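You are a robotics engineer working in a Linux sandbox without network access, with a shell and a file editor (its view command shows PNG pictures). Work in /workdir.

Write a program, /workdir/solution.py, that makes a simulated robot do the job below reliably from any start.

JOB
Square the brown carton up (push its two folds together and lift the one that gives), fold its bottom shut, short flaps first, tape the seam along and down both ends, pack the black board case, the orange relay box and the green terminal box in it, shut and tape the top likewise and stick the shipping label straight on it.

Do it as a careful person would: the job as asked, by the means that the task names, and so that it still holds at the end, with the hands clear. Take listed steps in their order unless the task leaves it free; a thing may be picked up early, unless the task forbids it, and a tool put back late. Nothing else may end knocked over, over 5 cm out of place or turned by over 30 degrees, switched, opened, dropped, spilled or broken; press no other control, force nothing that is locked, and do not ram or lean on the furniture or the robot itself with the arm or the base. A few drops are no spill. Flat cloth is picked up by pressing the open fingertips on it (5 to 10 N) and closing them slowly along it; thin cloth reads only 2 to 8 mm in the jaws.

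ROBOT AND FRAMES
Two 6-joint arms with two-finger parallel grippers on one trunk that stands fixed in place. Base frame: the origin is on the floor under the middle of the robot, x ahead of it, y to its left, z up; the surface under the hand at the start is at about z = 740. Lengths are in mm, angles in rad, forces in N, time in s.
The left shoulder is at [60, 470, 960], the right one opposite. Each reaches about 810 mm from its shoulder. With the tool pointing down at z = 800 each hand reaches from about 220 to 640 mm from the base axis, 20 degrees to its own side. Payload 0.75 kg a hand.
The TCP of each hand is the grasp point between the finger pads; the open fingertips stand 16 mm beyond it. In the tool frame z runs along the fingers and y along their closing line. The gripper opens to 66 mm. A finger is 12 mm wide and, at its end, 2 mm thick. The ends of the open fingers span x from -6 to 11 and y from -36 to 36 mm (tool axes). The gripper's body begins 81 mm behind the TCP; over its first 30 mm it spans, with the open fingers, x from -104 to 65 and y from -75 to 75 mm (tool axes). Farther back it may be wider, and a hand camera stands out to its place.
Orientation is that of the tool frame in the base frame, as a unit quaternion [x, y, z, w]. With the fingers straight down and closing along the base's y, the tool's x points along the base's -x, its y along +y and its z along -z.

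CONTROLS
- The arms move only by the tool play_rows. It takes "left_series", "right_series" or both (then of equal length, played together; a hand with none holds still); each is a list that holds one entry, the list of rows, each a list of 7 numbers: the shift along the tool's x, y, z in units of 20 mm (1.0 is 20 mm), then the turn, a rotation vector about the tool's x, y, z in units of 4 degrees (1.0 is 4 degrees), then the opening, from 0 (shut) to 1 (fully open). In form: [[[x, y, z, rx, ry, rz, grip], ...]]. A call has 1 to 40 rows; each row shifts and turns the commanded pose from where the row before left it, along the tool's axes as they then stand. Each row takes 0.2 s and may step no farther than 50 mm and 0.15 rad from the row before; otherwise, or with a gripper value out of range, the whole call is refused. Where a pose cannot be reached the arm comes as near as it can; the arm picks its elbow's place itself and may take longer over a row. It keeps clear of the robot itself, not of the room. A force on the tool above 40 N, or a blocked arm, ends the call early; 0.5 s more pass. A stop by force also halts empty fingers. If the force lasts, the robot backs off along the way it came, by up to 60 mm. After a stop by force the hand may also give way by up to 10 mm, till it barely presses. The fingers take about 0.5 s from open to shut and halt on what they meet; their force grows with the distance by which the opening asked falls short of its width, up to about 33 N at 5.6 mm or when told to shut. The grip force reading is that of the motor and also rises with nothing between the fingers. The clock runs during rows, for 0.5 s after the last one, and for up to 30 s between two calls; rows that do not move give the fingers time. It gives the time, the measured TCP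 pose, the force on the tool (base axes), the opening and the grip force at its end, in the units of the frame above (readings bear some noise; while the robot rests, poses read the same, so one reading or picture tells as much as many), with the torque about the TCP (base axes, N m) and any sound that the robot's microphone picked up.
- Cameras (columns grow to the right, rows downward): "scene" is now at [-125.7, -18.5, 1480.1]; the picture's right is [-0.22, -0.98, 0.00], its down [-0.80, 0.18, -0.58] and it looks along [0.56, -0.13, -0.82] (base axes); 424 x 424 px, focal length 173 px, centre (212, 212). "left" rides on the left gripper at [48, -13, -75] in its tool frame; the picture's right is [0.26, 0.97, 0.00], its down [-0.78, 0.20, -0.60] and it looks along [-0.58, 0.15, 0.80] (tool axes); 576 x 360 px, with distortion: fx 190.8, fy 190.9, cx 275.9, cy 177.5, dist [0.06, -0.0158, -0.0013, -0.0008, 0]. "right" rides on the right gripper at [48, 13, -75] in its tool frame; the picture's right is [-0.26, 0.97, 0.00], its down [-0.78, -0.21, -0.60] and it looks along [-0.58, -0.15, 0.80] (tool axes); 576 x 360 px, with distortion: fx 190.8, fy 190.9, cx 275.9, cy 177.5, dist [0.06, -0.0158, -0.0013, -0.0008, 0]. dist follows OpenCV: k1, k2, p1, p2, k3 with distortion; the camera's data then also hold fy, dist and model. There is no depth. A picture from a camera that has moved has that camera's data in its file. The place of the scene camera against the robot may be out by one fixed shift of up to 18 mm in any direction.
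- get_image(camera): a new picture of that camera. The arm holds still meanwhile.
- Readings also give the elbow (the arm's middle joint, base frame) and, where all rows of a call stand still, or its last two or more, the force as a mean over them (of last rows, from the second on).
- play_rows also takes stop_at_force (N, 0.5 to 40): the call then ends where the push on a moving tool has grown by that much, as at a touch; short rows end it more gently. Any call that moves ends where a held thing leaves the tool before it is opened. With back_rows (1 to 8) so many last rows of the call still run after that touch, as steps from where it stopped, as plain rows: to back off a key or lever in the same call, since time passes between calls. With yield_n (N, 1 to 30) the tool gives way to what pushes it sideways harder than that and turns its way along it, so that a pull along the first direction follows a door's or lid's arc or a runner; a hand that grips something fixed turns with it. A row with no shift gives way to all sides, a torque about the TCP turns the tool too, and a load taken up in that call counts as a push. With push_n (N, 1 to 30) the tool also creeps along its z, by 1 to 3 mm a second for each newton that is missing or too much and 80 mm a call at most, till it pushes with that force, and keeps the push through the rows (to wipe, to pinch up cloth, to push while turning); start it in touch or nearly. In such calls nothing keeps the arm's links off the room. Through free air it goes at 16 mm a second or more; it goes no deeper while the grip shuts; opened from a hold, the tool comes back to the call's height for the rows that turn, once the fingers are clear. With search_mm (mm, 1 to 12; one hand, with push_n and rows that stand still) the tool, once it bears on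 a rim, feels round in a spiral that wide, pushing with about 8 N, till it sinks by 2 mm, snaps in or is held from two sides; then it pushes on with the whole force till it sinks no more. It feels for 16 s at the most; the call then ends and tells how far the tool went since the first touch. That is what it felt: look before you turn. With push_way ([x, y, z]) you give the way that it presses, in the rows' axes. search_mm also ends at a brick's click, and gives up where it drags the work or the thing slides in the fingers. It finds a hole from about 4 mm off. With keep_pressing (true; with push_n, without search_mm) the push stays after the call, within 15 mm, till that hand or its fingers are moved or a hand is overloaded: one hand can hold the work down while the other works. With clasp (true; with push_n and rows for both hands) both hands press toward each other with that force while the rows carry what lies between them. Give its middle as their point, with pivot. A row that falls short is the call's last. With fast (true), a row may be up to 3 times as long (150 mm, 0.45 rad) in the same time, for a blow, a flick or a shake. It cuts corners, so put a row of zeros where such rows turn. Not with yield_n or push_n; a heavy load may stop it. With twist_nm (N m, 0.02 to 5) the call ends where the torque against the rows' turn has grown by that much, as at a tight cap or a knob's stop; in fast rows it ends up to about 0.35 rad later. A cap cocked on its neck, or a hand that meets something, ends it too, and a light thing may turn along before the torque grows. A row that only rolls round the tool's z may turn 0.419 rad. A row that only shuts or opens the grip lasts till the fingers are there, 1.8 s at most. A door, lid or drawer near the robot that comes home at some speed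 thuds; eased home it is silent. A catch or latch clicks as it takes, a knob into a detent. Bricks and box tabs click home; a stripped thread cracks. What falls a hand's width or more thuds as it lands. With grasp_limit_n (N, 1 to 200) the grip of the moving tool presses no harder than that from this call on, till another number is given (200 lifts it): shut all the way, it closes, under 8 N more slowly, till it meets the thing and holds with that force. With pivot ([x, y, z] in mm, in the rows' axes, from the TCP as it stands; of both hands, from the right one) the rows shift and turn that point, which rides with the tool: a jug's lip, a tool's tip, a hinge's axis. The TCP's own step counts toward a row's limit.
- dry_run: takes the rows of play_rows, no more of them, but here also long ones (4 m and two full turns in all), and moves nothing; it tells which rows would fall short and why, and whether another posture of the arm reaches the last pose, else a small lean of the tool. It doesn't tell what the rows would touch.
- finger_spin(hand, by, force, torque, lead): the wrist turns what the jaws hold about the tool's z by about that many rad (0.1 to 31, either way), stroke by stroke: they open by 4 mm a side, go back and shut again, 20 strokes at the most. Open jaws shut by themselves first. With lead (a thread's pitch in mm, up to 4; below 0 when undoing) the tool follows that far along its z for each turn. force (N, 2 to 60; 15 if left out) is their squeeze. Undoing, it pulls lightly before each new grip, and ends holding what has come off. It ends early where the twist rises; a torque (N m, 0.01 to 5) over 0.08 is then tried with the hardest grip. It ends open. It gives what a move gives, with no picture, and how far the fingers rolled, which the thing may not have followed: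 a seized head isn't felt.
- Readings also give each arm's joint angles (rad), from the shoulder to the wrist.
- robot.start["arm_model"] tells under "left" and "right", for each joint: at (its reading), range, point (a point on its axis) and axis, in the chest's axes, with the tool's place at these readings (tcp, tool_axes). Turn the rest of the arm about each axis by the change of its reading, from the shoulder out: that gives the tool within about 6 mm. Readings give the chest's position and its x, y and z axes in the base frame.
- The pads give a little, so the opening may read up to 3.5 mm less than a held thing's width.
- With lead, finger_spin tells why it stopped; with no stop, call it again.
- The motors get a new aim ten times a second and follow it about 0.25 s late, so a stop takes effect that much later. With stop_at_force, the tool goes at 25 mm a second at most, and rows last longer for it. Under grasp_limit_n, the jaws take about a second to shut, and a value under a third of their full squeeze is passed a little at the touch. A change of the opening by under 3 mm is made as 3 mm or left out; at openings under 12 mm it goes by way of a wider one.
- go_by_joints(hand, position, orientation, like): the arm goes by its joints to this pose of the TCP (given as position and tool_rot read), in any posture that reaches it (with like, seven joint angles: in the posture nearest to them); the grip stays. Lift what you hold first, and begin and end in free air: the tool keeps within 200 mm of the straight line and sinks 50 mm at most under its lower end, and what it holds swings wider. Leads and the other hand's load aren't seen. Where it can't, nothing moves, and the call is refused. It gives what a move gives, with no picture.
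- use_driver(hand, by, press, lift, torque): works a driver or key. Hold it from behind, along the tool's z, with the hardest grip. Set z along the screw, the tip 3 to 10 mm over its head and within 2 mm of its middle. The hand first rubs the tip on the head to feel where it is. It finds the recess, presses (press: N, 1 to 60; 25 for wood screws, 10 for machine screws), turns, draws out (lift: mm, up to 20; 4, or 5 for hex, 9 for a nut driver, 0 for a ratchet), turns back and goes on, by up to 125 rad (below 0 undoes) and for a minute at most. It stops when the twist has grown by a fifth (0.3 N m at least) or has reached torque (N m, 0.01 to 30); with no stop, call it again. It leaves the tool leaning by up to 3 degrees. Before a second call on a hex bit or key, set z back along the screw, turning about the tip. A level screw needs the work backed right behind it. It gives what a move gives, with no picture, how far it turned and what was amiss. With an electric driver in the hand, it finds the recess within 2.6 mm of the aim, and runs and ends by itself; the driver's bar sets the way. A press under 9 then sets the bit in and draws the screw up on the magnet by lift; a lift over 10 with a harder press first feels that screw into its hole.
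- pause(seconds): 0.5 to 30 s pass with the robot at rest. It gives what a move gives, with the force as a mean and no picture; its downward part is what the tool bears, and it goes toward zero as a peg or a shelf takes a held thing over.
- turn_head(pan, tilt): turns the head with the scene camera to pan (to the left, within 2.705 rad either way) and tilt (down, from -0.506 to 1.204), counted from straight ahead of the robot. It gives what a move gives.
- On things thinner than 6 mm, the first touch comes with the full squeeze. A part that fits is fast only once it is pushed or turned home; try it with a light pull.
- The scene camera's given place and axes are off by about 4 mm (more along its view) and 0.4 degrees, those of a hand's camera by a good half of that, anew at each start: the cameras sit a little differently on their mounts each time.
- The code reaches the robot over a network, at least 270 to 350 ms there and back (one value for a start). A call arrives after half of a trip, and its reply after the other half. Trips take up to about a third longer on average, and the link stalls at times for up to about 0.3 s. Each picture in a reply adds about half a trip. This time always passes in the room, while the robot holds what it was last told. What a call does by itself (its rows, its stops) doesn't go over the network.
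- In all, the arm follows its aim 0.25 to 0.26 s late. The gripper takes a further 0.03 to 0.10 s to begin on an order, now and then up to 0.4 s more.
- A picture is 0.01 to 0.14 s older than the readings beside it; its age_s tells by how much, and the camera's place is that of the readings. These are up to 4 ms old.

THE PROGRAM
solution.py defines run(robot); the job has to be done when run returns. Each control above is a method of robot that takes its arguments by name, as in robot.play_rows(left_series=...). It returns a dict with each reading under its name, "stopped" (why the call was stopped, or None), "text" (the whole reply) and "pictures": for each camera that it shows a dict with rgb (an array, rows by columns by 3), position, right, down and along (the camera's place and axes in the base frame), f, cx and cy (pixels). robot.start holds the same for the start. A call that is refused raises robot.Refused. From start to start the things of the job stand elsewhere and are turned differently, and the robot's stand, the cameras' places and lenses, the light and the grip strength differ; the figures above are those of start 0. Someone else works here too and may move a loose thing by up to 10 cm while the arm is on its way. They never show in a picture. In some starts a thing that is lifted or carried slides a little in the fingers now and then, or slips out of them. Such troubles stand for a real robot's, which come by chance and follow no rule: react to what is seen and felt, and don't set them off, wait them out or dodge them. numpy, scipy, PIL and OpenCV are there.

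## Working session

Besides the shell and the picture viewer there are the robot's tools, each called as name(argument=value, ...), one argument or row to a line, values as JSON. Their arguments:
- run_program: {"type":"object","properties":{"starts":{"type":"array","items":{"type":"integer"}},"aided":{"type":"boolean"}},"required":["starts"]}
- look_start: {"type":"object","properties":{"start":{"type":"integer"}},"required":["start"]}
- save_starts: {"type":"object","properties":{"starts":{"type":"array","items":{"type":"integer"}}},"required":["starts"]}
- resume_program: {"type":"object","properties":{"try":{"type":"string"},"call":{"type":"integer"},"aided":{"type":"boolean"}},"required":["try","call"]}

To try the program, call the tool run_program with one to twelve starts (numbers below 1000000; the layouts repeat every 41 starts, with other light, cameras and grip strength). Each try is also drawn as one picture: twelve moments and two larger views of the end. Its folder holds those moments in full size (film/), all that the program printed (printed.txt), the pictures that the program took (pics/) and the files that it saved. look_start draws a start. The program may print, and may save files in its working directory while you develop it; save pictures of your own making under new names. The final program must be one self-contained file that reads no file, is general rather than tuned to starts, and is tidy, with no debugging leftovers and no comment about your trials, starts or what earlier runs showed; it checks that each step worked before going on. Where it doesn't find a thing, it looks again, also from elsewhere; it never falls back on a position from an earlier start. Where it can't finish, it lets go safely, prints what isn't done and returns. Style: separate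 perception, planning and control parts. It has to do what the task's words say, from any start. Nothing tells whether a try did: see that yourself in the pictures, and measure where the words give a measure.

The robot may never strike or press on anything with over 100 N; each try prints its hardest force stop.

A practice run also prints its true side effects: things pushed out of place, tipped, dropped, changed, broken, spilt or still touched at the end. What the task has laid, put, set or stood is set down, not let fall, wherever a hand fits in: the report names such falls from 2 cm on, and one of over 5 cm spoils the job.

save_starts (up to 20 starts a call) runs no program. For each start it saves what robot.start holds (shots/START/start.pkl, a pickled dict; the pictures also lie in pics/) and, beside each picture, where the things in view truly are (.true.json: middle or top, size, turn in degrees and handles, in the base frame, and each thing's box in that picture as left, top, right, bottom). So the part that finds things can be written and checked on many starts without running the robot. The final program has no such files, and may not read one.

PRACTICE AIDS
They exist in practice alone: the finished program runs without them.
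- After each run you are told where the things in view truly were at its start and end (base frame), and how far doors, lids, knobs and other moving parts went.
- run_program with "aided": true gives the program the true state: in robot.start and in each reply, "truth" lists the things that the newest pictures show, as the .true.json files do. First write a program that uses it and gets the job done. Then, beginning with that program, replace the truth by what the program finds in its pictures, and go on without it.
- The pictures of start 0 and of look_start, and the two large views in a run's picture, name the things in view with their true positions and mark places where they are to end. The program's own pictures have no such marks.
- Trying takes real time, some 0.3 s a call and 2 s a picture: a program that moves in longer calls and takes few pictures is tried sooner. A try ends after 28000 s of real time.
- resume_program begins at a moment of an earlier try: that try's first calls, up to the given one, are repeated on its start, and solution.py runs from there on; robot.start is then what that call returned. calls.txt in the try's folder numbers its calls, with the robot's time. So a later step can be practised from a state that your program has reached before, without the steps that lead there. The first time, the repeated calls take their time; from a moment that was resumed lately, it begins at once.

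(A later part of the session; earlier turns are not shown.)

```bash
cd /workdir && cat src/carton.py src/hands.py && python3 v/show.py 62_2 3 0.9 156 161 162 163 165 169
```

```text
# ---------------------------------------------------------------- models: the carton
BENCH = 740.0                                  # height of the bench top
LENGTH, WIDTH, HEIGHT, BOARD, FLAP = 220.0, 150.0, 96.0, 3.2, 76.0
SUNK = 3.6                                     # a short flap's crease lies that much below a long flap's
FRONT, RIGHT, BACK, LEFT = range(4)
LYING, BOTTOM_UP, UPRIGHT = 0.0, HEIGHT / 2 + FLAP, (HEIGHT + BOARD) / 2       # standing, its middle is that high
OPEN_FLAPS, SHUT_FLAPS = (0.0,) * 4, (90.0,) * 4
WALL_AXES = np.column_stack([-X, Z, Y])


def resting(x, y, turn):
    return Pose((x, y, BENCH), rot(Z, turn))


def place_of(pose):
    """x, y and turn of a pose."""
    return vec(*pose.p[:2], np.degrees(np.arctan2(pose.R[1, 0], pose.R[0, 0])))


@dataclasses.dataclass
class Carton:
    """The carton. Its pose lies in its middle: x to the right wall, y to the back wall, z to the upper flaps.

    Lying, it rests on its front wall, whose middle is the place, and its bottom flaps are the upper ones.
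    angle is that of the front left corner. A flap's angle is 0 when open and 90 when shut."""
    place: np.ndarray
    stance: float = LYING
    angle: float = 2.0
    upper: tuple = OPEN_FLAPS

    def __post_init__(self):
        self.pose = resting(*self.place) @ Pose(self.stance * Z)
        if self.stance == LYING:
            self.pose = self.pose @ Pose(BOARD * Z, rot(X, 90)) @ Pose(WIDTH / 2 * rot(Z, self.angle)[:, 0])
        self.top = self.pose @ Pose(UPRIGHT * Z)

    def but(self, **changes):
        return dataclasses.replace(self, **changes)

    def wall(self, side):
        """The middle of a wall: x along its creases, y to its upper flap, z inward."""
        middle = WIDTH / 2 * rot(Z, self.angle)[:, 0] if side in (FRONT, BACK) else LENGTH / 2 * X
        heading = 180 * (side // 2) + self.angle * (side % 2)
        return self.pose @ Pose(middle if side in (RIGHT, BACK) else -middle, rot(Z, heading) @ WALL_AXES) @ Pose(-BOARD / 2 * Z)

    def flap(self, side, fold, end=1):
        """The middle of the crease of an upper flap (end 1) or a lower one (-1), with the wall's axes folded along."""
        return self.wall(side) @ Pose(end * (HEIGHT / 2 - SUNK * (side % 2)) * Y, rot(X, end * fold))

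    def blocks(self):
        """The twelve panels: wall, upper flap and lower flap of each side."""
        blocks = []
        for side, span in enumerate((LENGTH, WIDTH) * 2):
            blocks.append((self.wall(side), vec(span / 2, HEIGHT / 2 - SUNK * (side % 2), BOARD / 2)))
            for end, fold in ((1, self.upper[side]), (-1, 90 * (self.stance == UPRIGHT))):
                blocks.append((self.flap(side, fold, end) @ Pose(end * FLAP / 2 * Y), vec(span / 2 - 3, FLAP / 2, BOARD / 2)))
        return blocks

    def painted(self):
        return {"card": self.blocks()}
# ---------------------------------------------------------------- control: moving through the room
LOW_THINGS = block((200, -1500, 600), (1100, 600, BENCH + 60))          # what may lie on the bench unseen
FAR_THINGS = block((600, -1500, 600), (1100, 600, BENCH + 270))         # and stand at its back


class Hands:
    """Takes the arms through plans, and through free air to where those begin."""

    def __init__(self, rig, world):
        self.rig, self.world, self.arms = rig, world, rig.arms

    def obstacles(self, hand):
        other = self.arms["left" if hand == "right" else "right"]
        return (FURNITURE + [LOW_THINGS, self.world.map.leaflet if self.world.map else FAR_THINGS] + self.world.blocks()
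                + arm_blocks(other.hand, other.goal, other.gap) + self.world.load(other.hand, other.target))

    def travel(self, hand, q, margin=25, rest=0):
        arm, blocks = self.arms[hand], self.obstacles(hand)
        skin = np.vstack([hand_points(arm.gap)] + [points_on([item]) for item in self.world.load(hand, Pose())])
        if arm.goal[4] * q[4] < 0:
            self.rig.swing(hand, find_route(hand, arm.goal, hub(arm.goal), skin, blocks, margin))
            self.rig.jump(hand, hub(q))
        self.rig.swing(hand, find_route(hand, arm.goal, q, skin, blocks, margin), rest)

    def park(self, *hands):
        for arm in map(self.arms.get, hands):
            if not np.allclose(arm.goal, PARK, atol=0.1):
                self.travel(arm.hand, PARK, 40)
            if not arm.exact:
                self.rig.jump(arm.hand, PARK + 0.05 * np.eye(6)[4])

    def approach(self, plan, hands=HANDS):
        """Bring the hands to where a plan begins, in postures that last through it."""
        hands = [hand for hand in hands if course(plan[:1], hand)]
        for hand in hands:
            (path, room), opening = follow_plan(hand, plan), course(plan, hand)[0][1]
            if room <= 0:
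                raise Trouble(f"the {hand} arm cannot reach all the way")
            if hand not in self.world.loads and opening != self.arms[hand].opening:
                self.rig.move(**{hand: opening})
            self.travel(hand, path[0])
        self.rig.settle(*hands)

    def perform(self, plan):
        for stage in plan:
            self.rig.move(**stage)

    def run(self, plan):
        self.approach(plan)
        self.perform(plan[1:])

    def point_camera(self, hand, points, eye):
        """Show some points to a free hand's camera, from near that eye; whether that can be done."""
        q = viewpoint(hand, self.arms[hand].goal, points, eye, self.obstacles(hand))
        if q is not None:
            self.rig.move(**{hand: OPEN})
            self.travel(hand, q, rest=1)
        return q is not None

    def back_off(self, hand, mm=60):
        """Stop pushing, open the fingers a little if they hold something, and draw the hand back."""
        arm = self.arms[hand]
        if arm.gap > arm.opening + 1:
            self.rig.move(**{hand: (arm.gap + 27, NO_PUSH)}, rest=1)
        self.world.loads.pop(hand, None)
        ways = ([arm.target.backed(15 * share), arm.target.backed(mm * share).shifted(mm * (1 - share) * Z)] for share in (1, 0.5, 0))
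        way, _ = choose(ways, lambda way: joint_room(solve_arm(hand, way[-1], arm.goal)), 0.02)
        self.rig.move(**{hand: [(way[0], NO_PUSH), way[1]]}, pace=10)
[156, 161, 162, 163, 165, 169]
```

View /workdir/v/a.png

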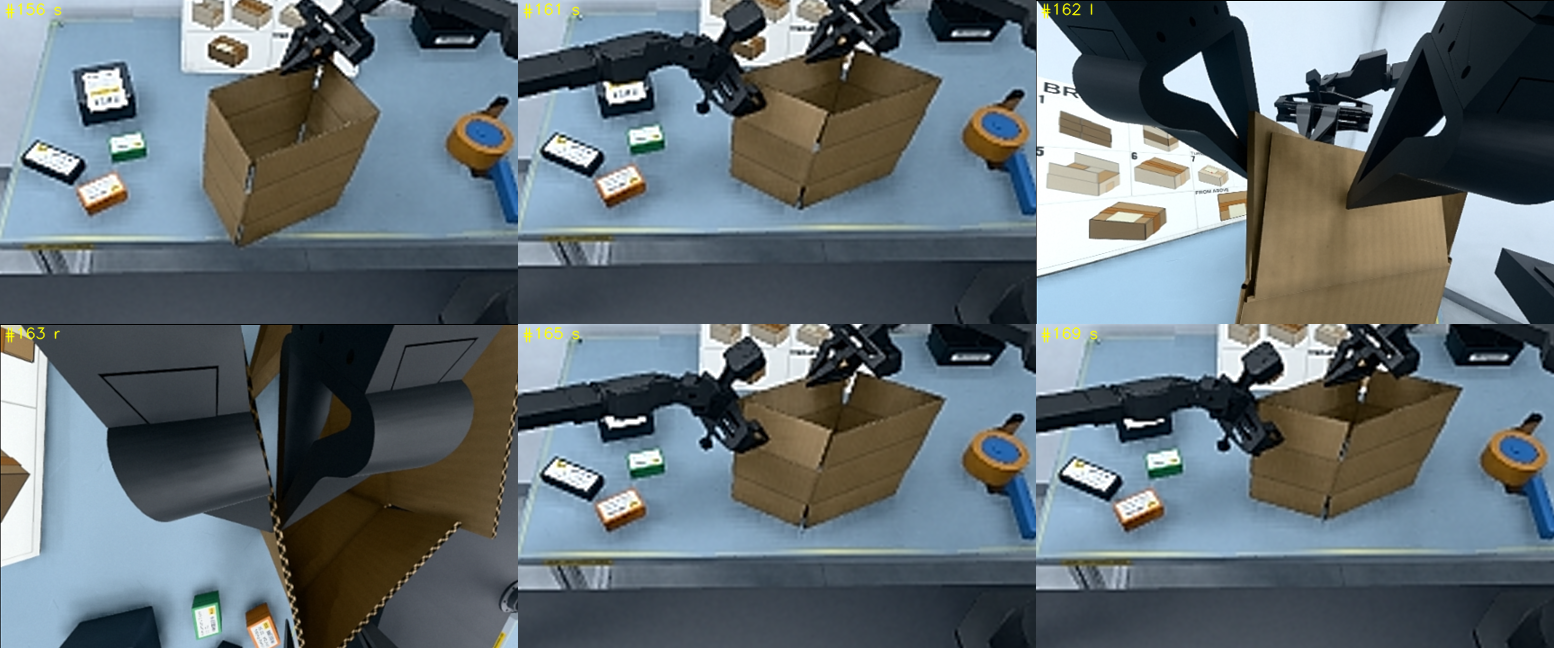

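```bash
cd /workdir && ./lc 62_1 150 175 | cut -c1-200; ./lc 62_13 140 175 | cut -c1-200 | grep -A8 '@4'
```

```text
02:14:09
== 062_start1
#150 L(350 -87 752) e(-3 -0 -2)1 F(-6 13 5) R(498 -412 779) e(-1 4 1)1 F(17 -16 -5) C(396 -192 742) y-65 t0
#151 L(349 -87 751) e(-4 -1 -2)1 F(-6 13 4) R(497 -412 794) e(-1 4 0)1 F(16 -15 -4) Lw=8
#152 L(348 -88 752) e(-4 -2 -2)1 F(-5 9 1) R(494 -410 811) e(-2 2 -0)1 F(11 -12 -4) Lw=14
#153 L(354 -95 753) e(-3 -0 -1)0 F(-9 17 4) R(494 -404 847) e(-1 3 -0)1 F(6 -6 -4) C(400 -200 742) y-65 t0 Lw=29
#154 L(363 -112 753) e(-2 1 -1)0 F(-10 16 4) R(479 -374 903) e(-2 2 1)0 F(10 -2 -1) C(408 -219 742) y-65 t0 Lw=59
#155 L(366 -122 752) e(-3 1 -2)0 F(-10 18 5) R(456 -320 925) e(-1 1 3)1 F(11 -2 5) C(413 -228 742) y-65 t0 Lw=87
#156 R(450 -306 917) e(-1 3 1)1 F(-4 -5 11)
#157 L(347 -77 762) e(-2 0 0)0 R(435 -273 914) e(-3 7 -1)1 F(-9 -2 18) Lw=101
#158 L(316 -3 954) e(-0 1 0)0
#159 R(407 -210 873) e(2 -6 4)0 F(-11 -13 29) C(415 -237 742) y-66 t0 Lw=135
#160 R(448 -305 929) e(-1 -1 1)0 Lw=88
#161 R(461 -336 960) e(-2 -1 -1)0
#162 L(321 499 1270) e(-3 2 2)0
*163 carton ly (415 -242 -66) a88 (0 0 0 -0) err(0 -5 -0 -0) a88 f0.66 f0.42 f0.47 f0.64 f0.66 f0.47 f0.53 f0.65 s0.53 f0.66 s0.38 f0.22 s0.41 f0.47 s
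@3 stand it bottom up (#163, 391 s, cpu 40)
*164 carton ly (415 -242 -66) a87 (0 0 0 -0) err(0 -5 -0 -0) a88 f0.66 f0.13 s0.53 f0.66 s0.39 f0.28 2s
#165 R(462 -335 961) e(-0 0 -1)0
#166 R(294 -363 893) e(-1 -0 -1)0
*167 carton ly (415 -242 -66) a87 (0 0 -0 -0) err(0 -6 -0 -0) a88 f0.66 s0.52 f0.66
#168 R(294 -362 893) e(-1 0 -2)0
#169 R(326 -332 894) e(-1 -1 -1)0
#170 R(327 -331 894) e(-0 -0 -1)0 g2.5
#171 R(327 -331 914) e(0 -0 -1)0 g2.5 C(412 -238 759) y-65 t1
#172 R(391 -262 1037) e(-1 -0 -3)0 g2.5 C(345 -228 847) y-65 t46
#173 R(472 -186 1000) e(-0 -1 -1)0 g2.5 C(314 -205 879) y-64 t88
#174 R(472 -186 982) e(0 -1 -2)1 g2.5 C(313 -204 865) y-64 t89
*175 carton bu (386 -179 -65) a87 (-1 0 0 -1) err(2 -5 -2 -1) a87 f0.75 f0.26
@4 fold its bottom shut (#175, 431 s, cpu 44)
@4 fold its bottom shut (#157, 380 s, cpu 26)
*158 carton bu (394 -188 -66) a87 (-5 0 3 45) err(6 -0 -5 -2) a87 f0.86 f0.86 f0.77 f0.71 f0.72 f0.59
*159 carton bu (394 -187 -66) a87 (-7 0 4 45) err(6 0 -5 -2) a87 f0.87
#160 L(321 497 1269) e(-3 1 2)0
#161 L(404 -21 969) e(-1 2 -4)1
#162 L(406 -26 976) e(1 -3 3)1
#163 L(404 -23 974) e(-1 -0 1)0
#164 L(405 -23 973) e(-0 0 -0)0
#165 L(427 -74 967) e(-1 0 -5)1 F(-11 15 -1) R(470 -195 979) e(-2 -1 -5)1 F(-4 -6 -2) g2.3 C(313 -221 864) y-65 t90 LB=36
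```

```bash
cd /workdir && cat src/control.py src/eyes.py
```

```text
# ---------------------------------------------------------------- control: the soft arms
SAG = np.radians(vec(0, 0.15, 0.125, 0.42, 0.1, 0))         # rad a joint gives per N m of the arm's weight
DRAG = np.radians(vec(0.09, 0.15, 0.35, 0.18, 0.2, 0.22))   # rad a joint trails its aim, by friction
LOAD_DRAG = np.radians(vec(0, 0.088, 0, 0, 0, 0))           # and that much more per N m
GIVE = np.radians(vec(0.75, 0.22, 0.14, 0.55, 0.3, 0))      # rad a joint gives per N m of a push


class Arm:
    """One arm: where it truly is, and what must be commanded to bring it to a true pose."""

    def __init__(self, hand, reading):
        self.hand = hand
        self.zero = np.zeros(6)        # the true joint angles less the read ones
        self.trim = np.zeros(6)        # the learnt rest of the tracking error
        self.read(reading)
        self.opening = min(OPEN, self.gap)
        self.stand()

    def read(self, reading):
        self.q_read = np.delete(np.array(reading[self.hand + "_joint angles"], float), 2)
        self.gap = reading[self.hand + "_finger_gap"]

    def stand(self):
        """Take the place where the arm stands for its goal; what the robot aims at is then only roughly known."""
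        self.goal, self.push = self.q, NO_PUSH
        self.heading = np.zeros(6)     # the way each joint last went
        self.aim, self.exact = tool_pose(self.hand, self.q_read), False

    def calibrate(self, zero):
        self.goal, self.zero = self.goal + zero - self.zero, zero

    @property
    def q(self):
        return self.q_read + self.zero

    @property
    def pose(self):
        return tool_pose(self.hand, self.q)

    @property
    def target(self):
        return tool_pose(self.hand, self.goal)

    def holds(self, width):
        return max(width / 3, width - 5) < self.gap < width + 5

    def command(self, q, push):
        """Take q as the next goal, pushing with that force there, and give the pose to command for it."""
        self.heading = np.clip(self.heading + (q - self.goal) / np.radians(0.15), -1, 1)
        self.goal, self.push = q, push
        torques = weight_torques(self.hand, q)
        lead = (DRAG + LOAD_DRAG * np.abs(torques)) * self.heading - SAG * torques - self.trim
        lead += GIVE * joint_torques(self.hand, q, [(5, self.target @ (12 * Z), push)])
        return tool_pose(self.hand, q - self.zero + lead)

    def learn(self):
        """Take the present miss into the trim, so that the next command makes it good."""
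        miss = self.q - self.goal
        large = np.abs(miss) > np.radians(0.07)
        self.trim = np.clip(self.trim + miss * large, -0.06, 0.06)
        self.heading = np.where(large, -np.sign(miss), self.heading)


class Rig:
    """Both arms and the cameras."""

    def __init__(self, robot):
        self.robot = robot
        self.arms = {hand: Arm(hand, robot.start) for hand in HANDS}
        self.mounts = dict.fromkeys(HANDS + ("scene",), Pose())     # a camera's true pose in the frame given for it

    def call(self, name, **arguments):
        try:
            reply = getattr(self.robot, name)(**arguments)
        except self.robot.Refused as refusal:
            raise Trouble(f"{name} was refused: {refusal}") from None
        if "left_position" in reply:
            for arm in self.arms.values():
                arm.read(reply)
        if reply.get("stopped") or "short by" in reply["text"]:
            for hand, arm in self.arms.items():
                if hand + "_series" in arguments or arguments.get("hand") == hand:
                    arm.stand()
            raise Trouble(f"a move ended early: {reply.get('stopped') or 'it was out of reach'}")
        return reply

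    def look(self, camera):
        return View(self.call("get_image", camera=camera)["pictures"][camera], self.mounts[camera], self.arms.get(camera))

    def play(self, paths, rest=0):
        """Run equally long lists of (joint angles, opening, push), easing into the end, and rest for some rows."""
        aims = [[(self.arms[hand].command(q, push), opening) for q, opening, push in path] for hand, path in paths.items()]
        arms, steps, rows = [self.arms[hand] for hand in paths], list(zip(*aims)), {hand: [] for hand in paths}
        for step in steps:
            size = np.max([vec(*arm.aim.gap(pose)) / (48, 8.2) for arm, (pose, _) in zip(arms, step)])
            shares = [1 / left for left in range(int(size) + 1, 0, -1)]
            if step is steps[-1]:
                shares[-1:] = [0.55, 0.67] * int(size > 0.03) + [1] * (1 + rest)
            for arm, (pose, opening) in zip(arms, step):
                for share in shares:
                    via = arm.aim.toward(pose, share)
                    shift = arm.aim.inv() @ via
                    rows[arm.hand].append(np.r_[shift.p / 20, np.degrees(rotvec(shift.R)) / 4, opening / OPEN].round(9).tolist())
                    arm.aim, arm.opening = via, opening
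        for first in range(0, len(rows[arms[0].hand]), 40):
            self.call("play_rows", **{hand + "_series": [series[first:first + 40]] for hand, series in rows.items()})

    def move(self, left=None, right=None, pace=20, turn=5, rest=0, settle=0, holds=None):
        """Go in straight lines through waypoints, at most pace mm and turn degrees a row.

        A waypoint is a pose, an opening, a force to push with, or a tuple of these. Then the hands may settle;
        and holds is the width of what the right hand, or else the left one, has to have in its fingers."""
        ways, paths = {}, {}
        for arm, way in zip(self.arms.values(), (left, right)):
            if way is not None:
                now = (arm.target, arm.opening, arm.push)
                ways[arm.hand], paths[arm.hand] = [now] + waypoints(way, *now), [(arm.goal,)]
        for i in range(max(map(len, ways.values())) - 1):
            legs = {hand: (way[min(i, len(way) - 1)], way[min(i + 1, len(way) - 1)]) for hand, way in ways.items()}
            count = 1 + int(np.max([vec(*a[0].gap(b[0]), np.linalg.norm(b[2] - a[2])) / (pace, turn, 3)
                                    for a, b in legs.values()]) - 1e-3)
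            for hand, ((start, _, before), (end, opening, push)) in legs.items():
                for share in np.arange(1, count + 1) / count:
                    q = solve_arm(hand, start.toward(end, share), paths[hand][-1][0])
                    if joint_room(q) < 0:
                        raise Trouble(f"the {hand} arm cannot reach {end.p.round()}")
                    paths[hand].append((q, opening, before + share * (push - before)))
        self.play({hand: path[1:] for hand, path in paths.items()}, rest)
        if settle:
            self.settle(*ways, height=settle)
        holder = self.arms[list(ways)[-1]]
        if holds and not holder.holds(holds):
            raise Trouble(f"the {holder.hand} fingers read {holder.gap:.0f} mm instead of {holds:.0f} mm")

    def settle(self, *hands, height=1.5):
        """Make good what the soft joints fall short of the goal; only in free air."""
        for _ in range(3):
            off = [arm for arm in map(self.arms.get, hands)
                   if (vec(*arm.pose.gap(arm.target), abs(arm.pose.p[2] - arm.target.p[2])) > (1.5, 0.75, height)).any()]
            for arm in off:
                arm.learn()
            if off:
                self.play({arm.hand: [(arm.goal, arm.opening, arm.push)] for arm in off})

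    def swing(self, hand, way, rest=0):
        """Go by the joints through a list of joint angles; rows cannot pass a straight wrist."""
        arm = self.arms[hand]
        arm.trim = np.zeros(6)
        self.play({hand: [(q, arm.opening, NO_PUSH) for a, b in zip([arm.goal] + way, way)
                          for q in np.linspace(a, b, int(np.abs((b - a) * JOINT_PACE).max()) + 2)[1:]]}, rest)

    def jump(self, hand, q):
        """Go to nearby joint angles by the robot's own way; after that, its aim is known exactly."""
        arm = self.arms[hand]
        moved = copy.copy(arm)
        aim = moved.command(q, NO_PUSH)
        self.call("go_by_joints", hand=hand, position=aim.p.tolist(), orientation=Rotation.from_matrix(aim.R).as_quat().tolist(),
                  like=np.insert(q - arm.zero, 2, 0).tolist())
        arm.goal, arm.heading, arm.push, arm.aim, arm.exact = q, moved.heading, NO_PUSH, aim, True
# ---------------------------------------------------------------- control: looking
THINGS = (FEEDER, GUN) + BOXES


class Eyes:
    """Takes pictures and keeps what is known of the bench up to date with them."""

    def __init__(self, rig, world):
        self.rig, self.world = rig, world

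    def seeing(self, view, *wanted):
        """The view, knowing that the arms and all known things but the wanted ones may stand in its way."""
        view = copy.copy(view)
        view.hidden = self.world.blocks(*wanted)
        for hand, arm in self.rig.arms.items():
            view.hidden += finger_blocks(arm.pose, arm.gap) if hand == view.camera else arm_blocks(hand, arm.q, arm.gap)
            view.hidden += self.world.load(hand, arm.pose, *wanted)
        return view

    def views(self, cameras, *wanted):
        return [self.seeing(self.rig.look(camera), *wanted) for camera in cameras]

    def flat_carton(self, view):
        """Search a view of the whole bench for the flat carton."""
        carton, likeness = search_carton(self.seeing(view, Carton), Carton(np.zeros(3)), *WHOLE_BENCH, np.arange(-180, 0, 8.0))
        if likeness > 0.55:
            self.world.carton = carton
        return likeness > 0.55

    def calibrate(self, views):
        """Learn the joints' zeros and the cameras' mounts from views of the flat carton, and which way round that lies."""
        parts, flat, agreements = calibrate(views, self.world.carton)
        close = [view for view in views if view.camera != "scene"]
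        if slot_darkness(close, other_way_round(flat)) > slot_darkness(close, flat):
            parts, flat, agreements = calibrate(views, other_way_round(flat))
        if np.percentile(agreements, 15) < 0.5:
            raise Trouble("the views of the flat carton do not agree")
        for camera, (zero, self.rig.mounts[camera]) in parts.items():
            if camera in HANDS:
                self.rig.arms[camera].calibrate(zero)
        self.world.carton = flat

    def bench(self):
        self.world.map = BenchMap(*self.views(["scene"]), points_on(self.world.blocks(Carton)))

    def carton(self, view, guesses, give=5.0):
        """Find the carton in a view, near one of the states that it may be in."""
        view = self.seeing(view, Carton)

        def fits():
            yield max((fit_carton([view], guess, give) for guess in guesses), key=lambda fit: fit[1])
            for guess in guesses:
                start, _ = search_carton(view, guess, guess.place[:2], NEARBY, guess.place[2] + np.arange(-48, 49, 8))
                yield fit_carton([view], start, give)

        (carton, _), agree = choose(fits(), lambda fit: fit[1], 0.72)
        if agree > 0.58:
            self.world.carton = carton
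        return agree > 0.58

    def thing(self, view, shape):
        """Find a thing on the bench in a view: near where it was, else anywhere."""
        view, last, bench = self.seeing(view, shape), self.world.places.get(shape), self.world.map
        regions = BENCH_PARTS if last is None else [(last.p[:2], NEARBY)] + BENCH_PARTS
        finds = (search_thing(view, shape, *region) for region in regions)
        found, likeness = choose((find for find in finds if not bench or bench.free(find[0].p[None]) > -10), lambda find: find[1], 0.77)
        if likeness > 0.72:
            fitted, agree = fit_thing([view], shape, found[0])
            self.world.places[shape] = fitted if agree > 0.5 else found[0]
        return likeness > 0.72

    def closely(self, shape, hand):
        """Whether a hand's camera shows a thing about where it was; it is then known more exactly."""
        pose, agree = fit_thing(self.views([hand], shape), shape, self.world.places[shape])
        if agree > 0.55:
            self.world.places[shape] = pose
        return agree > 0.55

    def gun_grip(self):
        """The right tool's pose on the gun in its fingers."""
        own = self.rig.look("right").coarse()
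        grip, agree = fit_gun_grip(self.views(["scene", "left"], GUN) + [own], self.rig.arms["right"].pose, self.world.loads["right"][1])
        if agree > 0.35:
            self.world.loads["right"] = GUN, grip
        return self.world.loads["right"][1]

    def share(self, camera, points, paint, *wanted):
        return share_of(self.views([camera], *wanted), points, paint)
```

```bash
cd /workdir && cat src/plan.py
```

```text
# ---------------------------------------------------------------- planning: room for the arms
FURNITURE = [block((200, -1500, 600), (1100, 600, BENCH)), block((-200, -640, 770), (180, 640, 835))]      # bench, robot's stand
PARK = vec(-0.1, -0.55, 1.5, 0, 1.5, 0)        # a posture that leaves the bench in the scene camera's view
JOINT_PACE = vec(16, 16, 14, 9, 9, 8)          # rows per rad
WRISTS = vec(0, 0, 0, 0, 1, 0), vec(0, 0, 0, np.pi, -1, np.pi)     # bent the usual way, and the other way


class Trouble(Exception):
    """Something did not work."""


def choose(options, merit, enough):
    """The first option whose merit is enough, else the one with the most; and that merit.

    The merit may yield several terms, of which the least counts."""
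    best, most = None, -np.inf
    for option in options:
        terms, least = merit(option), np.inf
        for term in terms if isinstance(terms, types.GeneratorType) else [terms]:
            least = min(least, term)
            if least <= most:
                break
        else:
            best, most = option, least
        if most >= enough:
            break
    return best, most


def distances(points, blocks):
    """How far each point is from each block; below zero inside it."""
    R, p, half = (np.array(part) for part in zip(*((pose.R, pose.p, half) for pose, half in blocks)))
    beyond = np.abs((points[None] - p[:, None]) @ R) - half[:, None]
    return np.linalg.norm(np.maximum(beyond, 0), axis=2) + np.minimum(beyond.max(2), 0)


def clearances(hand, q, skin, blocks):
    """How far each block is from the forearm and from the skin, which are points in the tool frame."""
    elbow, wrist, tool = arm_chain(hand, q)
    points = np.vstack([tool @ skin, np.linspace(elbow, wrist, 7)])
    return (distances(points, blocks) - np.r_[np.zeros(len(skin)), np.full(7, 38.0)]).min(1)


def between(a, b, mm, degrees):
    """Poses from just after a up to b, no farther apart than that."""
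    count = int(np.max(vec(*a.gap(b)) / (mm, degrees))) + 1
    return [a.toward(b, k / count) for k in range(1, count + 1)]


def posture(hand, pose, wrist=WRISTS[0]):
    """The joint angles for a pose with the wrist bent that way, or None."""
    q = solve_arm(hand, pose, wrist)
    if q is not None:
        if q[4] * wrist[4] < 0:
            q[3:] = q[3] + np.pi, -q[4], q[5] + np.pi
        q[[3, 5]] = wrap(q[[3, 5]], 2 * np.pi)
    return q


def ease(q):
    """How far (rad) a posture is from the joints' ends, from a straight wrist and from meeting the robot's body."""
    if q is None:
        return -1.0
    wrist = _ry(q[1]) @ vec(ELBOW_OFFSET + FOREARM * np.sin(q[2]), 0, UPPER_ARM + FOREARM * np.cos(q[2]))
    return min(joint_room(q), abs(q[4]) - 0.1, (np.hypot(wrist[0], max(0, wrist[2] - 60)) - 135) / 200)


def follow(hand, poses):
    """Joint angles along a list of poses, with the wrist bent the usual way if that will do; and their least ease."""
    fine = [pose for a, b in zip(poses, poses[1:]) for pose in between(a, b, 40, 8)]

    def path(wrist):
        qs = [posture(hand, poses[0], wrist)]
        for pose in fine:
            if ease(qs[-1]) > 0:
                qs.append(solve_arm(hand, pose, qs[-1]))
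        return qs

    usual, other = ((qs, min(map(ease, qs))) for qs in map(path, WRISTS))
    return other if usual[1] < min(0.15, other[1] - 0.02) else usual


def hub(q):
    """A posture high above the bench, with the wrist bent a little the same way as in q."""
    return vec(-0.1, -0.4, 1.9, 0, 0.4 * np.sign(q[4]), 0)


def find_route(hand, start, end, skin, blocks, margin=25.0):
    """Joint angles to go through from start to end, clear of the blocks; nearer only close to either end."""
    near = [(clearances(hand, q, skin, blocks) - 3, tool_pose(hand, q).p) for q in (start, end)]
    random = np.random.default_rng(1)

    def clear(a, b):
        for q in random.permutation(np.linspace(a, b, int(np.abs((b - a) * JOINT_PACE).max() * 1.5) + 2)):
            need = np.minimum(*(least + 0.1 * np.linalg.norm(tool_pose(hand, q).p - p) for least, p in near))
            if (clearances(hand, q, skin, blocks) < np.minimum(need, margin)).any():
                return False
        return True

    def nearby(q, spread):
        for _ in range(30):
            pose = tool_pose(hand, q + random.normal(size=6) * random.uniform(0, spread)).backed(random.uniform(0, 100))
            via = solve_arm(hand, pose.shifted(random.uniform(0, 200) * Z), q)
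            if ease(via) > 0.15 and via[4] * end[4] > 0:
                return via
        return q

    def length(way):
        return np.linalg.norm(np.diff([start] + way, axis=0) * JOINT_PACE, axis=1).sum()

    if clear(start, end):
        return [end]
    ways = [[nearby(start + random.uniform() * (end - start), 0.3), end] for _ in range(80)]
    ways += [[nearby(start, 0.2), nearby(end, 0.2), end] for _ in range(250)]
    ways += [[nearby(start, 0.1), hub(end), nearby(end, 0.1), end] for _ in range(60)]
    for way in sorted(ways, key=length):
        if all(clear(a, b) for a, b in zip([start] + way, way)):
            return way
    raise Trouble(f"there is no clear way for the {hand} arm")


def in_sight(hand, tool, points, opening=OPEN):
    """Which points a hand's camera sees past its own fingers."""
    camera = tool @ CAMERA[hand]
    c = camera.inv() @ points
    framed = (np.abs(c[:, 0]) < 1.2 * c[:, 2]) & (np.abs(c[:, 1]) < 0.8 * c[:, 2])
    return framed & ~rays_hit(finger_blocks(tool, opening), camera.p, points, 1)


def viewpoint(hand, start, points, eye, blocks):
    """A posture, clear of the blocks, whose camera shows the points from near that eye; None if there is none."""
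    random, best = np.random.default_rng(3), (np.inf, None)
    for spread in np.linspace(0, 110, 1500):
        offset = random.normal(size=3) * spread
        sight = unit(points.mean(0) - eye - offset) + random.normal(size=3) * 0.25
        tool = Pose(eye + offset, axes(sight, x=random.normal(size=3))) @ CAMERA[hand].inv()
        q = posture(hand, tool)
        cost = np.linalg.norm(offset) + 2 * np.abs((q - start) * JOINT_PACE).max() if ease(q) > 0.15 else np.inf
        if cost < best[0]:
            cost += 400 * (1 - in_sight(hand, tool, points).mean())
            if cost < best[0] and clearances(hand, q, hand_points(OPEN), blocks).min() > 30:
                best = (cost, q)
    return best[1]


def calibration_postures(hand, flat, blocks, count=8):
    """A tour of postures from which the flat carton tells most about the joints' zeros and the camera's mount."""
    base = resting(*flat.place) @ Pose(WIDTH / 2 * X)
    rim = base @ np.vstack([lattice((-185, 185, 7), (-124, 124, 2), (8, 8, 1)), lattice((-185, 185, 2), (-80, 80, 4), (8, 8, 1))])
    across = np.array([base.R[:, 1]] * 14 + [base.R[:, 0]] * 8)
    random, options = np.random.default_rng(2), []

    def information(q, seen):
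        def pixels(x, points):
            camera = tool_pose(hand, q + x[:6] * ZERO_SPREAD) @ CAMERA[hand] @ small_pose(x[6:] * MOUNT_SPREAD)
            c = camera.inv() @ points[seen]
            return 190 * c[:, :2] / c[:, 2:]

        at = pixels(np.zeros(12), rim)
        normal = pixels(np.zeros(12), rim + across) - at
        normal /= np.linalg.norm(normal, axis=1)[:, None]
        slopes = np.array([((pixels(1e-3 * e, rim) - at) * normal).sum(1) for e in np.eye(12)]) / 1e-3
        return slopes @ slopes.T

    for _ in range(8000):
        eye = base.p + random.uniform((-220, -300, 170), (150, 420, 380))
        sight = base.p + random.normal(size=3) * vec(50, 50, 0) - eye
        tool = Pose(eye, axes(sight, x=random.normal(size=3))) @ CAMERA[hand].inv()
        q = posture(hand, tool)
        if len(options) < 150 and ease(q) > 0.25 and abs(q[3]) < 2 and abs(q[5]) < 2.5:
            seen = in_sight(hand, tool, rim)
            if seen.sum() >= 13 and clearances(hand, q, hand_points(OPEN), blocks).min() > 50:
                options.append((q, information(q, seen)))
    if len(options) < count:
        raise Trouble(f"the {hand} hand cannot look at the carton")
    known, chosen, tour = np.eye(12), [], [PARK]
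    for _ in range(count):
        q, gain = options.pop(int(np.argmax([np.linalg.slogdet(known + gain)[1] for _, gain in options])))
        known, chosen = known + gain, chosen + [q]
    while chosen:
        tour.append(chosen.pop(int(np.argmin([np.abs((q - tour[-1]) * JOINT_PACE).max() for q in chosen]))))
    return tour[1:]


def waypoints(way, pose=None, opening=None, push=None):
    """A hand's part of a stage, spelt out as (pose, opening, push); what a waypoint leaves out stays as it was."""
    spelt = []
    for point in [] if way is None else way if isinstance(way, list) else [way]:
        for item in point if isinstance(point, tuple) else (point,):
            if isinstance(item, Pose):
                pose = item
            elif np.ndim(item):
                push = item
            else:
                opening = float(np.clip(item, 0, OPEN))
        spelt.append((pose, opening, push))
    return spelt


def course(plan, hand):
    """The poses that a plan takes a hand through, each with its opening."""
    spelt = [(None, OPEN, None)]
    for stage in plan:
        spelt += waypoints(stage.get(hand), *spelt[-1])
    return [(pose, opening) for pose, opening, _ in spelt if pose is not None]


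def follow_plan(hand, plan):
    return follow(hand, [pose for pose, _ in course(plan, hand)])


def ease_of(plan):
    return min(follow_plan(hand, plan)[1] for hand in HANDS if course(plan, hand))


def sweep(plan, load=np.zeros((0, 3))):
    """The points that the hands pass in a plan, with a load in the right one."""
    cloud = []
    for hand in HANDS:
        way = course(plan, hand)
        for (a, _), (b, opening) in zip(way[:1] + way, way):
            skin = np.vstack([hand_points(opening)] + [load] * (hand == "right"))
            cloud += [pose @ skin for pose in between(a, b, 30, 12)]
    return np.vstack(cloud)
```

```bash
cd /workdir && cat src/dev.py; ls runs | tail -30; ./lc 58 | grep -n -i -E 'rip|snap|thud|share' | cut -c1-220 | head -60
```

```text
# ---------------------------------------------------------------- dev only
import pickle, glob, os, io, time, traceback, builtins
np.set_printoptions(precision=1,suppress=True,linewidth=200)
SHAPES={s.name:s for s in THINGS+(LABEL,)}
TRUE_NAME={GUN:'blue tape gun'}
class _P(pickle.Pickler):
    def persistent_id(s,o):
        if isinstance(o,Shape): return ('shape',o.name)
        if isinstance(o,type) and o.__name__ in ('Pose','Carton','Arm','BenchMap','Layout','World'): return ('class',o.__name__)
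class _U(pickle.Unpickler):
    def persistent_load(s,k): return SHAPES[k[1]] if k[0]=='shape' else globals()[k[1]]
def dumps(o): f=io.BytesIO(); _P(f,4).dump(o); return f.getvalue()
def loads(b): return _U(io.BytesIO(b)).load()
def snapshot(job,full=True):
    rest={k:v for k,v in job.__dict__.items() if k not in ('rig','eyes','hands','world','left','right') and not callable(v) and (full or k!='layout')}
    return dumps(({h:a.__dict__ for h,a in job.rig.arms.items()},job.rig.mounts,job.world,rest))
def restore(job,b):
    arms,job.rig.mounts,world,rest=loads(b)
    for h in HANDS: job.rig.arms[h].__dict__.update(arms[h])
    job.world.__dict__.update(world.__dict__); job.__dict__.update(rest)
    if job.layout: job.layout.world=job.world
def run_dir(run):
    ds=glob.glob('/workdir/runs/*'); num=lambda d:int(os.path.basename(d).split('_')[0])
    if '_' in run and not run.startswith('_'): a,b=run.split('_'); return [d for d in ds if num(d)==int(a) and d.endswith('_start'+b.replace('start',''))][0]
    if run.startswith('_'): ds=[d for d in ds if d.endswith('_start'+run[1:])]
    elif run!='last': ds=[d for d in ds if num(d)==int(run)]
    return max(ds,key=num)
def records(run,upto=10**9):
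    """all records of a run, with those of the runs it was resumed from"""
    f=open(run_dir(run)+'/calls.pkl','rb')
    try:
        while 1:
            r=pickle.load(f)
            if r[0]=='parent': yield from records(r[2],min(upto,r[1]))
            elif r[1]>upto: return
            else: yield r
    except (EOFError,pickle.UnpicklingError): pass
LOG=None
SNAP=lambda n,job:False
def log(*a): builtins.print(*a,file=LOG,flush=True)
I_=lambda v:'('+' '.join('%.0f'%x for x in v)+')'
class Tap:
    def __init__(s,robot,start,old={},n=0):
        s.robot,s.start,s.old,s.n=robot,start,old,n; s.Refused=robot.Refused if robot else RuntimeError
        s.out=open('calls.pkl','wb') if robot else open(os.devnull,'wb'); s.warned=False; s.reply=None
    def put(s,*r): pickle.dump(r,s.out); s.out.flush()
    def snap(s,cams=('scene','left','right')):
        if s.robot is None or s.n+1 in s.old: return
        for c in cams: r=s.robot.get_image(camera=c); s.n+=1; s.put('call',s.n,'get_image',dict(camera=c,auto=True),r)
        log('!#%d auto pictures'%s.n)
    def __getattr__(s,name):
        def f(**kw):
            s.reply=None
            while s.n+1 in s.old and s.old[s.n+1][1].get('auto'): s.n+=1; s.put('call',s.n,*s.old[s.n])
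            s.live=s.n+1 not in s.old
            if s.n+1 in s.old:
                n0,k0,r=s.old.pop(s.n+1) if s.robot else s.old[s.n+1]
                if n0!=name or k0.get('camera')!=kw.get('camera'): raise SystemExit('replay: call %d is %s, was %s'%(s.n+1,name,n0))
                for k in kw:
                    if not s.warned and k.endswith('series') and (k not in k0 or np.shape(kw[k])!=np.shape(k0[k]) or np.abs(np.array(kw[k])-k0[k]).max()>.02): log('! replay differs from call',s.n+1); s.warned=True
                kw=k0
            elif s.robot is None: raise SystemExit('end of record')
            else: r=getattr(s.robot,name)(**kw)
            s.n+=1; s.put('call',s.n,name,kw,r); s.reply=r
            return r
        return f
def true_carton(T,seen):
    A=[];B=[]
    for n,v in (('front bottom flap',-X),('front top flap',X),('back bottom flap',X),('back top flap',-X),('left wall',-Y),('back wall',-Y)):
        n='brown carton '+n
        if n in seen: A.append(v); B.append(T[n]['axis'])
    if 'brown carton' not in seen or len(A)<2 or np.linalg.matrix_rank(A)<2: return None
    R=Rotation.align_vectors(B,A)[0].as_matrix(); th=T['brown carton left wall']['now']; F=Pose(vec(*T['brown carton']['centre'])+1.6*R[:,2],R)
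    return F,Pose(F@vec(75*np.cos(np.radians(th)),0,75*np.sin(np.radians(th))),R),th
def instrument(job,tap):
    rig,eyes,W=job.rig,job.eyes,job.world; T={}; said={}; S=dict(seen=set(),t=0)
    def state():
        o=''
        for n in sorted(S['seen']):
            t=T[n]
            if 'now' in t and n not in('brown carton back wall','brown carton right wall') and abs(t['now']-said.get(n,0))>(1.5 if 'wall' in n else 3): said[n]=t['now']; o+=' '+''.join(w[0] for w in n.split()[2:-1]).upper()+('w=%.0f' if 'wall' in n else '=%.0f')%t['now']
            if 'now' not in t and 'centre' in t and 'yaw' in t:
                v=np.r_[t['centre'],t['yaw'],t.get('tilt',0)]
                if np.abs(v-said.get(n,0)).max()>2.5 and not (n=='blue tape gun' and 'right' in W.loads): o+=' |%s %s y%d t%s'%(n.split()[-1 if n[:2] in('br','sh','la') or 'gun' in n else 0],I_(t['centre']),t['yaw'],t.get('tilt')); said[n]=v
        return o
    call0=rig.call
    def call(name,**kw):
        targets={h:a.target for h,a in rig.arms.items()}
        try: return call0(name,**kw)
        finally:
            r=tap.reply
            if r:
                for t in r.get('truth') or []: T[t['name']]=t
                S['seen']={t['name'] for t in r.get('truth') or []}; S['t']=r.get('time_s',S['t'])
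                extra=[l for l in r['text'].split('\n') if not l.startswith(('time_s','left_','right_','chest','head','left joints','right joints','stops so far','stopped in'))] if name!='get_image' else []
                o='#%d'%tap.n+(' '+kw['camera'] if name=='get_image' else ' J' if name!='play_rows' else '')
                for h,a in rig.arms.items():
                    if h+'_series' in kw or kw.get('hand')==h:
                        m=a.pose; o+=' %s%s e%s%.0f'%(h[0].upper(),I_(m.p),I_(m.p-targets[h].p),m.gap(targets[h])[1])+(' F%s'%I_(r[h+'_wrist_force']) if a.push.any() or r['stopped'] else '')+(' g%.1f'%a.gap if a.gap>a.opening+.8 else '')
                log(('!' if extra or r['stopped'] else '')+o+state(),*[e[:160] for e in extra],(r['stopped'] or '')[:70])
                if name=='play_rows' and (r['stopped'] or len(next(iter(kw.values()))[0])<40 and any(h+'_series' in kw and a.pose.gap(targets[h])[0]>20 for h,a in rig.arms.items())) or SNAP(tap.n,job): tap.snap()
    rig.call=call
    def told(name,args,r):
        if name in('carton','flat_carton','calibrate'):
            c=W.carton; o='' if c is None else '%s %s a%.0f %s'%({LYING:'ly',BOTTOM_UP:'bu',UPRIGHT:'up'}[c.stance],I_(c.place),c.angle,I_(c.upper)); t=true_carton(T,S['seen'])
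            if t and c: F,B,th=t; o+=' err%s a%.0f'%(I_(np.r_[(c.pose.p-B.p),wrap(c.place[2]-place_of(B)[2])]),th)
            if name=='calibrate': o+=' '+' '.join(I_(10*np.degrees(a.zero)) for a in rig.arms.values())+I_(rig.mounts['scene'].p)
            return o
        if name in('thing','closely'):
            sh=[a for a in args if isinstance(a,Shape)][0]; p=W.places.get(sh); n=TRUE_NAME.get(sh,sh.name); o=sh.name.split()[0]
            if p: o+=I_(place_of(p))
            if p and n in S['seen']: d=place_of(p)-vec(*T[n]['centre'][:2],T[n]['yaw']+90*(sh is FEEDER)); d[2]=wrap(d[2],sh.period); o+=' err'+I_(d)
            return o
        if name=='gun_grip': d=r.inv()@GUN_GRIP; return I_(d.p)+I_(np.degrees(rotvec(d.R)))
        if name=='bench': return 'near %.0f left %.0f leaflet %s'%(W.map.near,W.map.left,I_(W.map.leaflet[0].p))
        return ' '.join(a for a in args if isinstance(a,str))
    scores=[]
    def scored(name):
        g=globals()[name]; g=getattr(g,'plain',g)
        def w(*a,**k): r=g(*a,**k); scores.append('%s%.2f'%(name[0],r[1])); return r
        w.plain=g; globals()[name]=w
    for name in ('search','fit_carton','fit_thing','fit_gun_grip'): scored(name)
    def watch(name):
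        g=getattr(eyes,name)
        def w(*a,**k):
            n0=tap.n; before=snapshot(job,False); t0=time.process_time(); scores.clear(); r=g(*a,**k)
            tap.put('eye',tap.n,name,n0,dumps(([x.camera if isinstance(x,View) else None if name=='calibrate' else x for x in a],k)),before,snapshot(job,False),bool(a) and isinstance(a[0],View))
            log('*%d %s'%(tap.n,name),told(name,a,r),'' if r is True or r is None or isinstance(r,Pose) else 'NO' if r is False or r is np.False_ else '' if r is np.True_ else np.round(r,2) if np.ndim(r)==0 and not isinstance(r,Carton) else '',*scores,'%.0fs'%(time.process_time()-t0) if time.process_time()-t0>2 else ''); return r
        setattr(eyes,name,w)
    for name in vars(Eyes):
        if name not in('seeing','views') and not name.startswith('_'): watch(name)
    def say(*a): log('!',*a)
    globals()['print']=say; job.T,job.S=(lambda:T),(lambda:S)
    return S
def dev_run(robot,run=None,step=0,call=None,stop=None,tap=None):
    """run from the beginning of a step of an earlier try, replaying up to call"""
    global LOG
    LOG=open('log.txt','w') if robot else None
    state=None
    if run:
        old={}
        for r in records(run,call if call is not None else 10**9):
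            if r[0]=='start': start=r[2]
            if r[0]=='step' and r[2]==step: n,state=r[1],r[3]; old={}; 
            if r[0]=='call' and state and (call is not None or robot is None): old[r[1]]=r[2:]
        tap=Tap(robot,start,old,n); tap.put('parent',n,run)
    else: tap=Tap(robot,robot.start); tap.put('start',0,robot.start)
    job=Job(tap); S=instrument(job,tap)
    if state: restore(job,state)
    steps=job.steps()
    def marked(i,what,f):
        first=[True]
        def w():
            if first: first.pop(); tap.put('step',tap.n,i,snapshot(job))
            log('@%d %s (#%d, %.0f s, cpu %.0f)'%(i,what,tap.n,S['t'],time.process_time()))
            if i==stop: raise SystemExit
            try: f()
            except Trouble:
                log('! at',' < '.join('%s:%d'%(x.name,x.lineno) for x in traceback.extract_tb(__import__('sys').exc_info()[2])[::-1] if x.name not in('w','call'))[:170]); raise
            if i==1: log('* layout',*(I_(getattr(job.layout,k)) for k in('flat','work','pack')))
        return what,w
    job.steps=lambda:[marked(i,*s) for i,s in enumerate(steps)][step:]
    try: globals().get('experiment',Job.run)(job)
    except SystemExit as e: log('! exit',e)
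    except Exception: log('!',traceback.format_exc()); raise
    log('@end (#%d, %.0f s, cpu %.0f)'%(tap.n,S['t'],time.process_time()))
    return job
049_start17
050_start17
051_start17
052_start17
053_start17
054_start17
055_start17
056_start17
057_start17
058_start17
058_start2
059_start0
059_start1
059_start13
059_start14
059_start19
059_start2
059_start25
059_start27
059_start3
059_start30
059_start5
059_start8
060_start8
061_start1
061_start13
061_start2
062_start1
062_start13
062_start2
187:*196 gun_grip (2 0 3)(-1 -3 0) f0.69
190:!#199 L(352 -112 930) e(-7 -5 -1)1 F(-2 3 28) R(509 -429 999) e(-0 3 1)3 F(3 -7 -3) FT=-2 rip
191:!#200 L(352 -112 929) e(-7 -5 -1)1 F(-2 4 27) R(508 -428 973) e(-1 4 -1)3 F(3 -6 1) rip
193:!#202 L(352 -112 929) e(-7 -5 -1)1 F(-4 5 23) R(466 -334 1119) e(12 -26 -8)7 F(9 1 -7) snap
195:*206 gun_grip (5 1 4)(-1 -7 -1) f0.60
197:!#208 L(352 -112 930) e(-7 -5 -1)1 F(-2 3 23) R(456 -311 1118) e(1 -2 -0)4 F(1 -1 9) rip
198:!#209 L(352 -112 930) e(-7 -5 -1)1 F(-3 3 24) R(455 -309 1107) e(-2 6 -4)4 F(-0 1 5) rip
199:!#210 L(352 -112 930) e(-7 -5 -1)1 F(-2 3 24) R(417 -225 1106) e(-1 3 -4)3 F(-2 -6 2) C(316 -191 864) y-67 t90 rip, rip, rip
206:!#217 L(405 -37 928) e(1 -3 -0)1 F(2 -2 21) R(380 -135 1109) e(1 0 -1)2 F(-0 -8 4) C(309 -179 869) y-67 t90 rip, rip
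209:*222 gun_grip (3 1 6)(1 -6 0) f0.62
212:!#225 L(408 -34 928) e(4 0 -1)1 F(0 -1 21) R(275 108 1033) e(2 -0 7)2 F(-2 23 -5) rip
213:!#226 L(409 -33 929) e(5 1 -0)1 F(0 -2 21) R(283 104 1003) e(9 -4 1)2 F(-2 2 1) C(314 -193 864) y-66 t90 rip
216:!#229 L(405 -36 929) e(1 -2 0)1 F(2 -0 21) R(302 43 1064) e(1 -0 -0)2 F(1 8 -9) snap
221:*236 gun_grip (3 0 2)(-0 -11 1) f0.63
229:*243 share scene tape 1.0
232:*246 share left tape 1.0
237:*251 share right tape 1.0
345:*356 share right print nan
383:*393 share right print nan
421:*430 share right print nan
497:*506 gun_grip (0 -0 2)(-2 -4 0) f0.67
502:!#511 L(357 -111 855) e(-11 -6 -1)1 F(-6 8 28) R(547 -414 922) e(-1 4 -1)2 F(3 -6 1) rip
503:!#512 L(357 -111 855) e(-11 -6 -1)1 F(-6 9 27) R(546 -412 896) e(-1 6 -3)2 F(-2 -6 2) rip, snap, rip
507:*518 gun_grip (5 0 3)(1 -10 -1) f0.47
509:!#520 L(357 -111 855) e(-11 -7 -1)1 F(-4 5 28) R(485 -304 1042) e(2 -4 -2)5 F(2 1 8) snap, rip, rip
510:!#521 L(357 -111 855) e(-11 -7 -1)1 F(-5 6 28) R(485 -305 1030) e(-1 1 -6)4 F(0 -1 7) rip
511:!#522 L(357 -111 856) e(-11 -7 -1)1 F(-5 7 28) R(439 -225 1032) e(-2 -2 -4)3 F(-2 -5 3) rip, rip, rip
518:!#529 L(410 -35 855) e(1 -0 0)1 F(-3 3 21) R(399 -141 1034) e(5 -4 -2)2 F(-1 -7 5) rip, rip
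521:*534 gun_grip (2 0 6)(1 -9 0) f0.65
526:!#539 L(411 -34 854) e(2 1 -0)1 F(3 -3 21) R(269 93 952) e(4 -2 1)1 F(-3 13 -8) rip
527:!#540 L(411 -33 854) e(2 2 -0)1 F(-7 4 22) R(270 92 923) e(5 -3 -4)1 F(-4 1 1) rip, snap, rip
528:!#541 L(410 -33 854) e(2 2 -1)1 F(-5 4 23) R(271 93 906) e(5 -2 -3)1 F(-3 -3 1) rip
530:!#543 L(410 -34 854) e(1 1 -1)1 F(-1 2 20) R(297 35 995) e(-2 2 -4)2 F(0 12 -10) snap
535:*550 gun_grip (4 0 3)(-0 -16 1) f0.54
543:*557 share scene tape 1.0
546:*560 share left tape 1.0
551:*565 share right tape 1.0
691:TypeError: 'NoneType' object is not subscriptable
```

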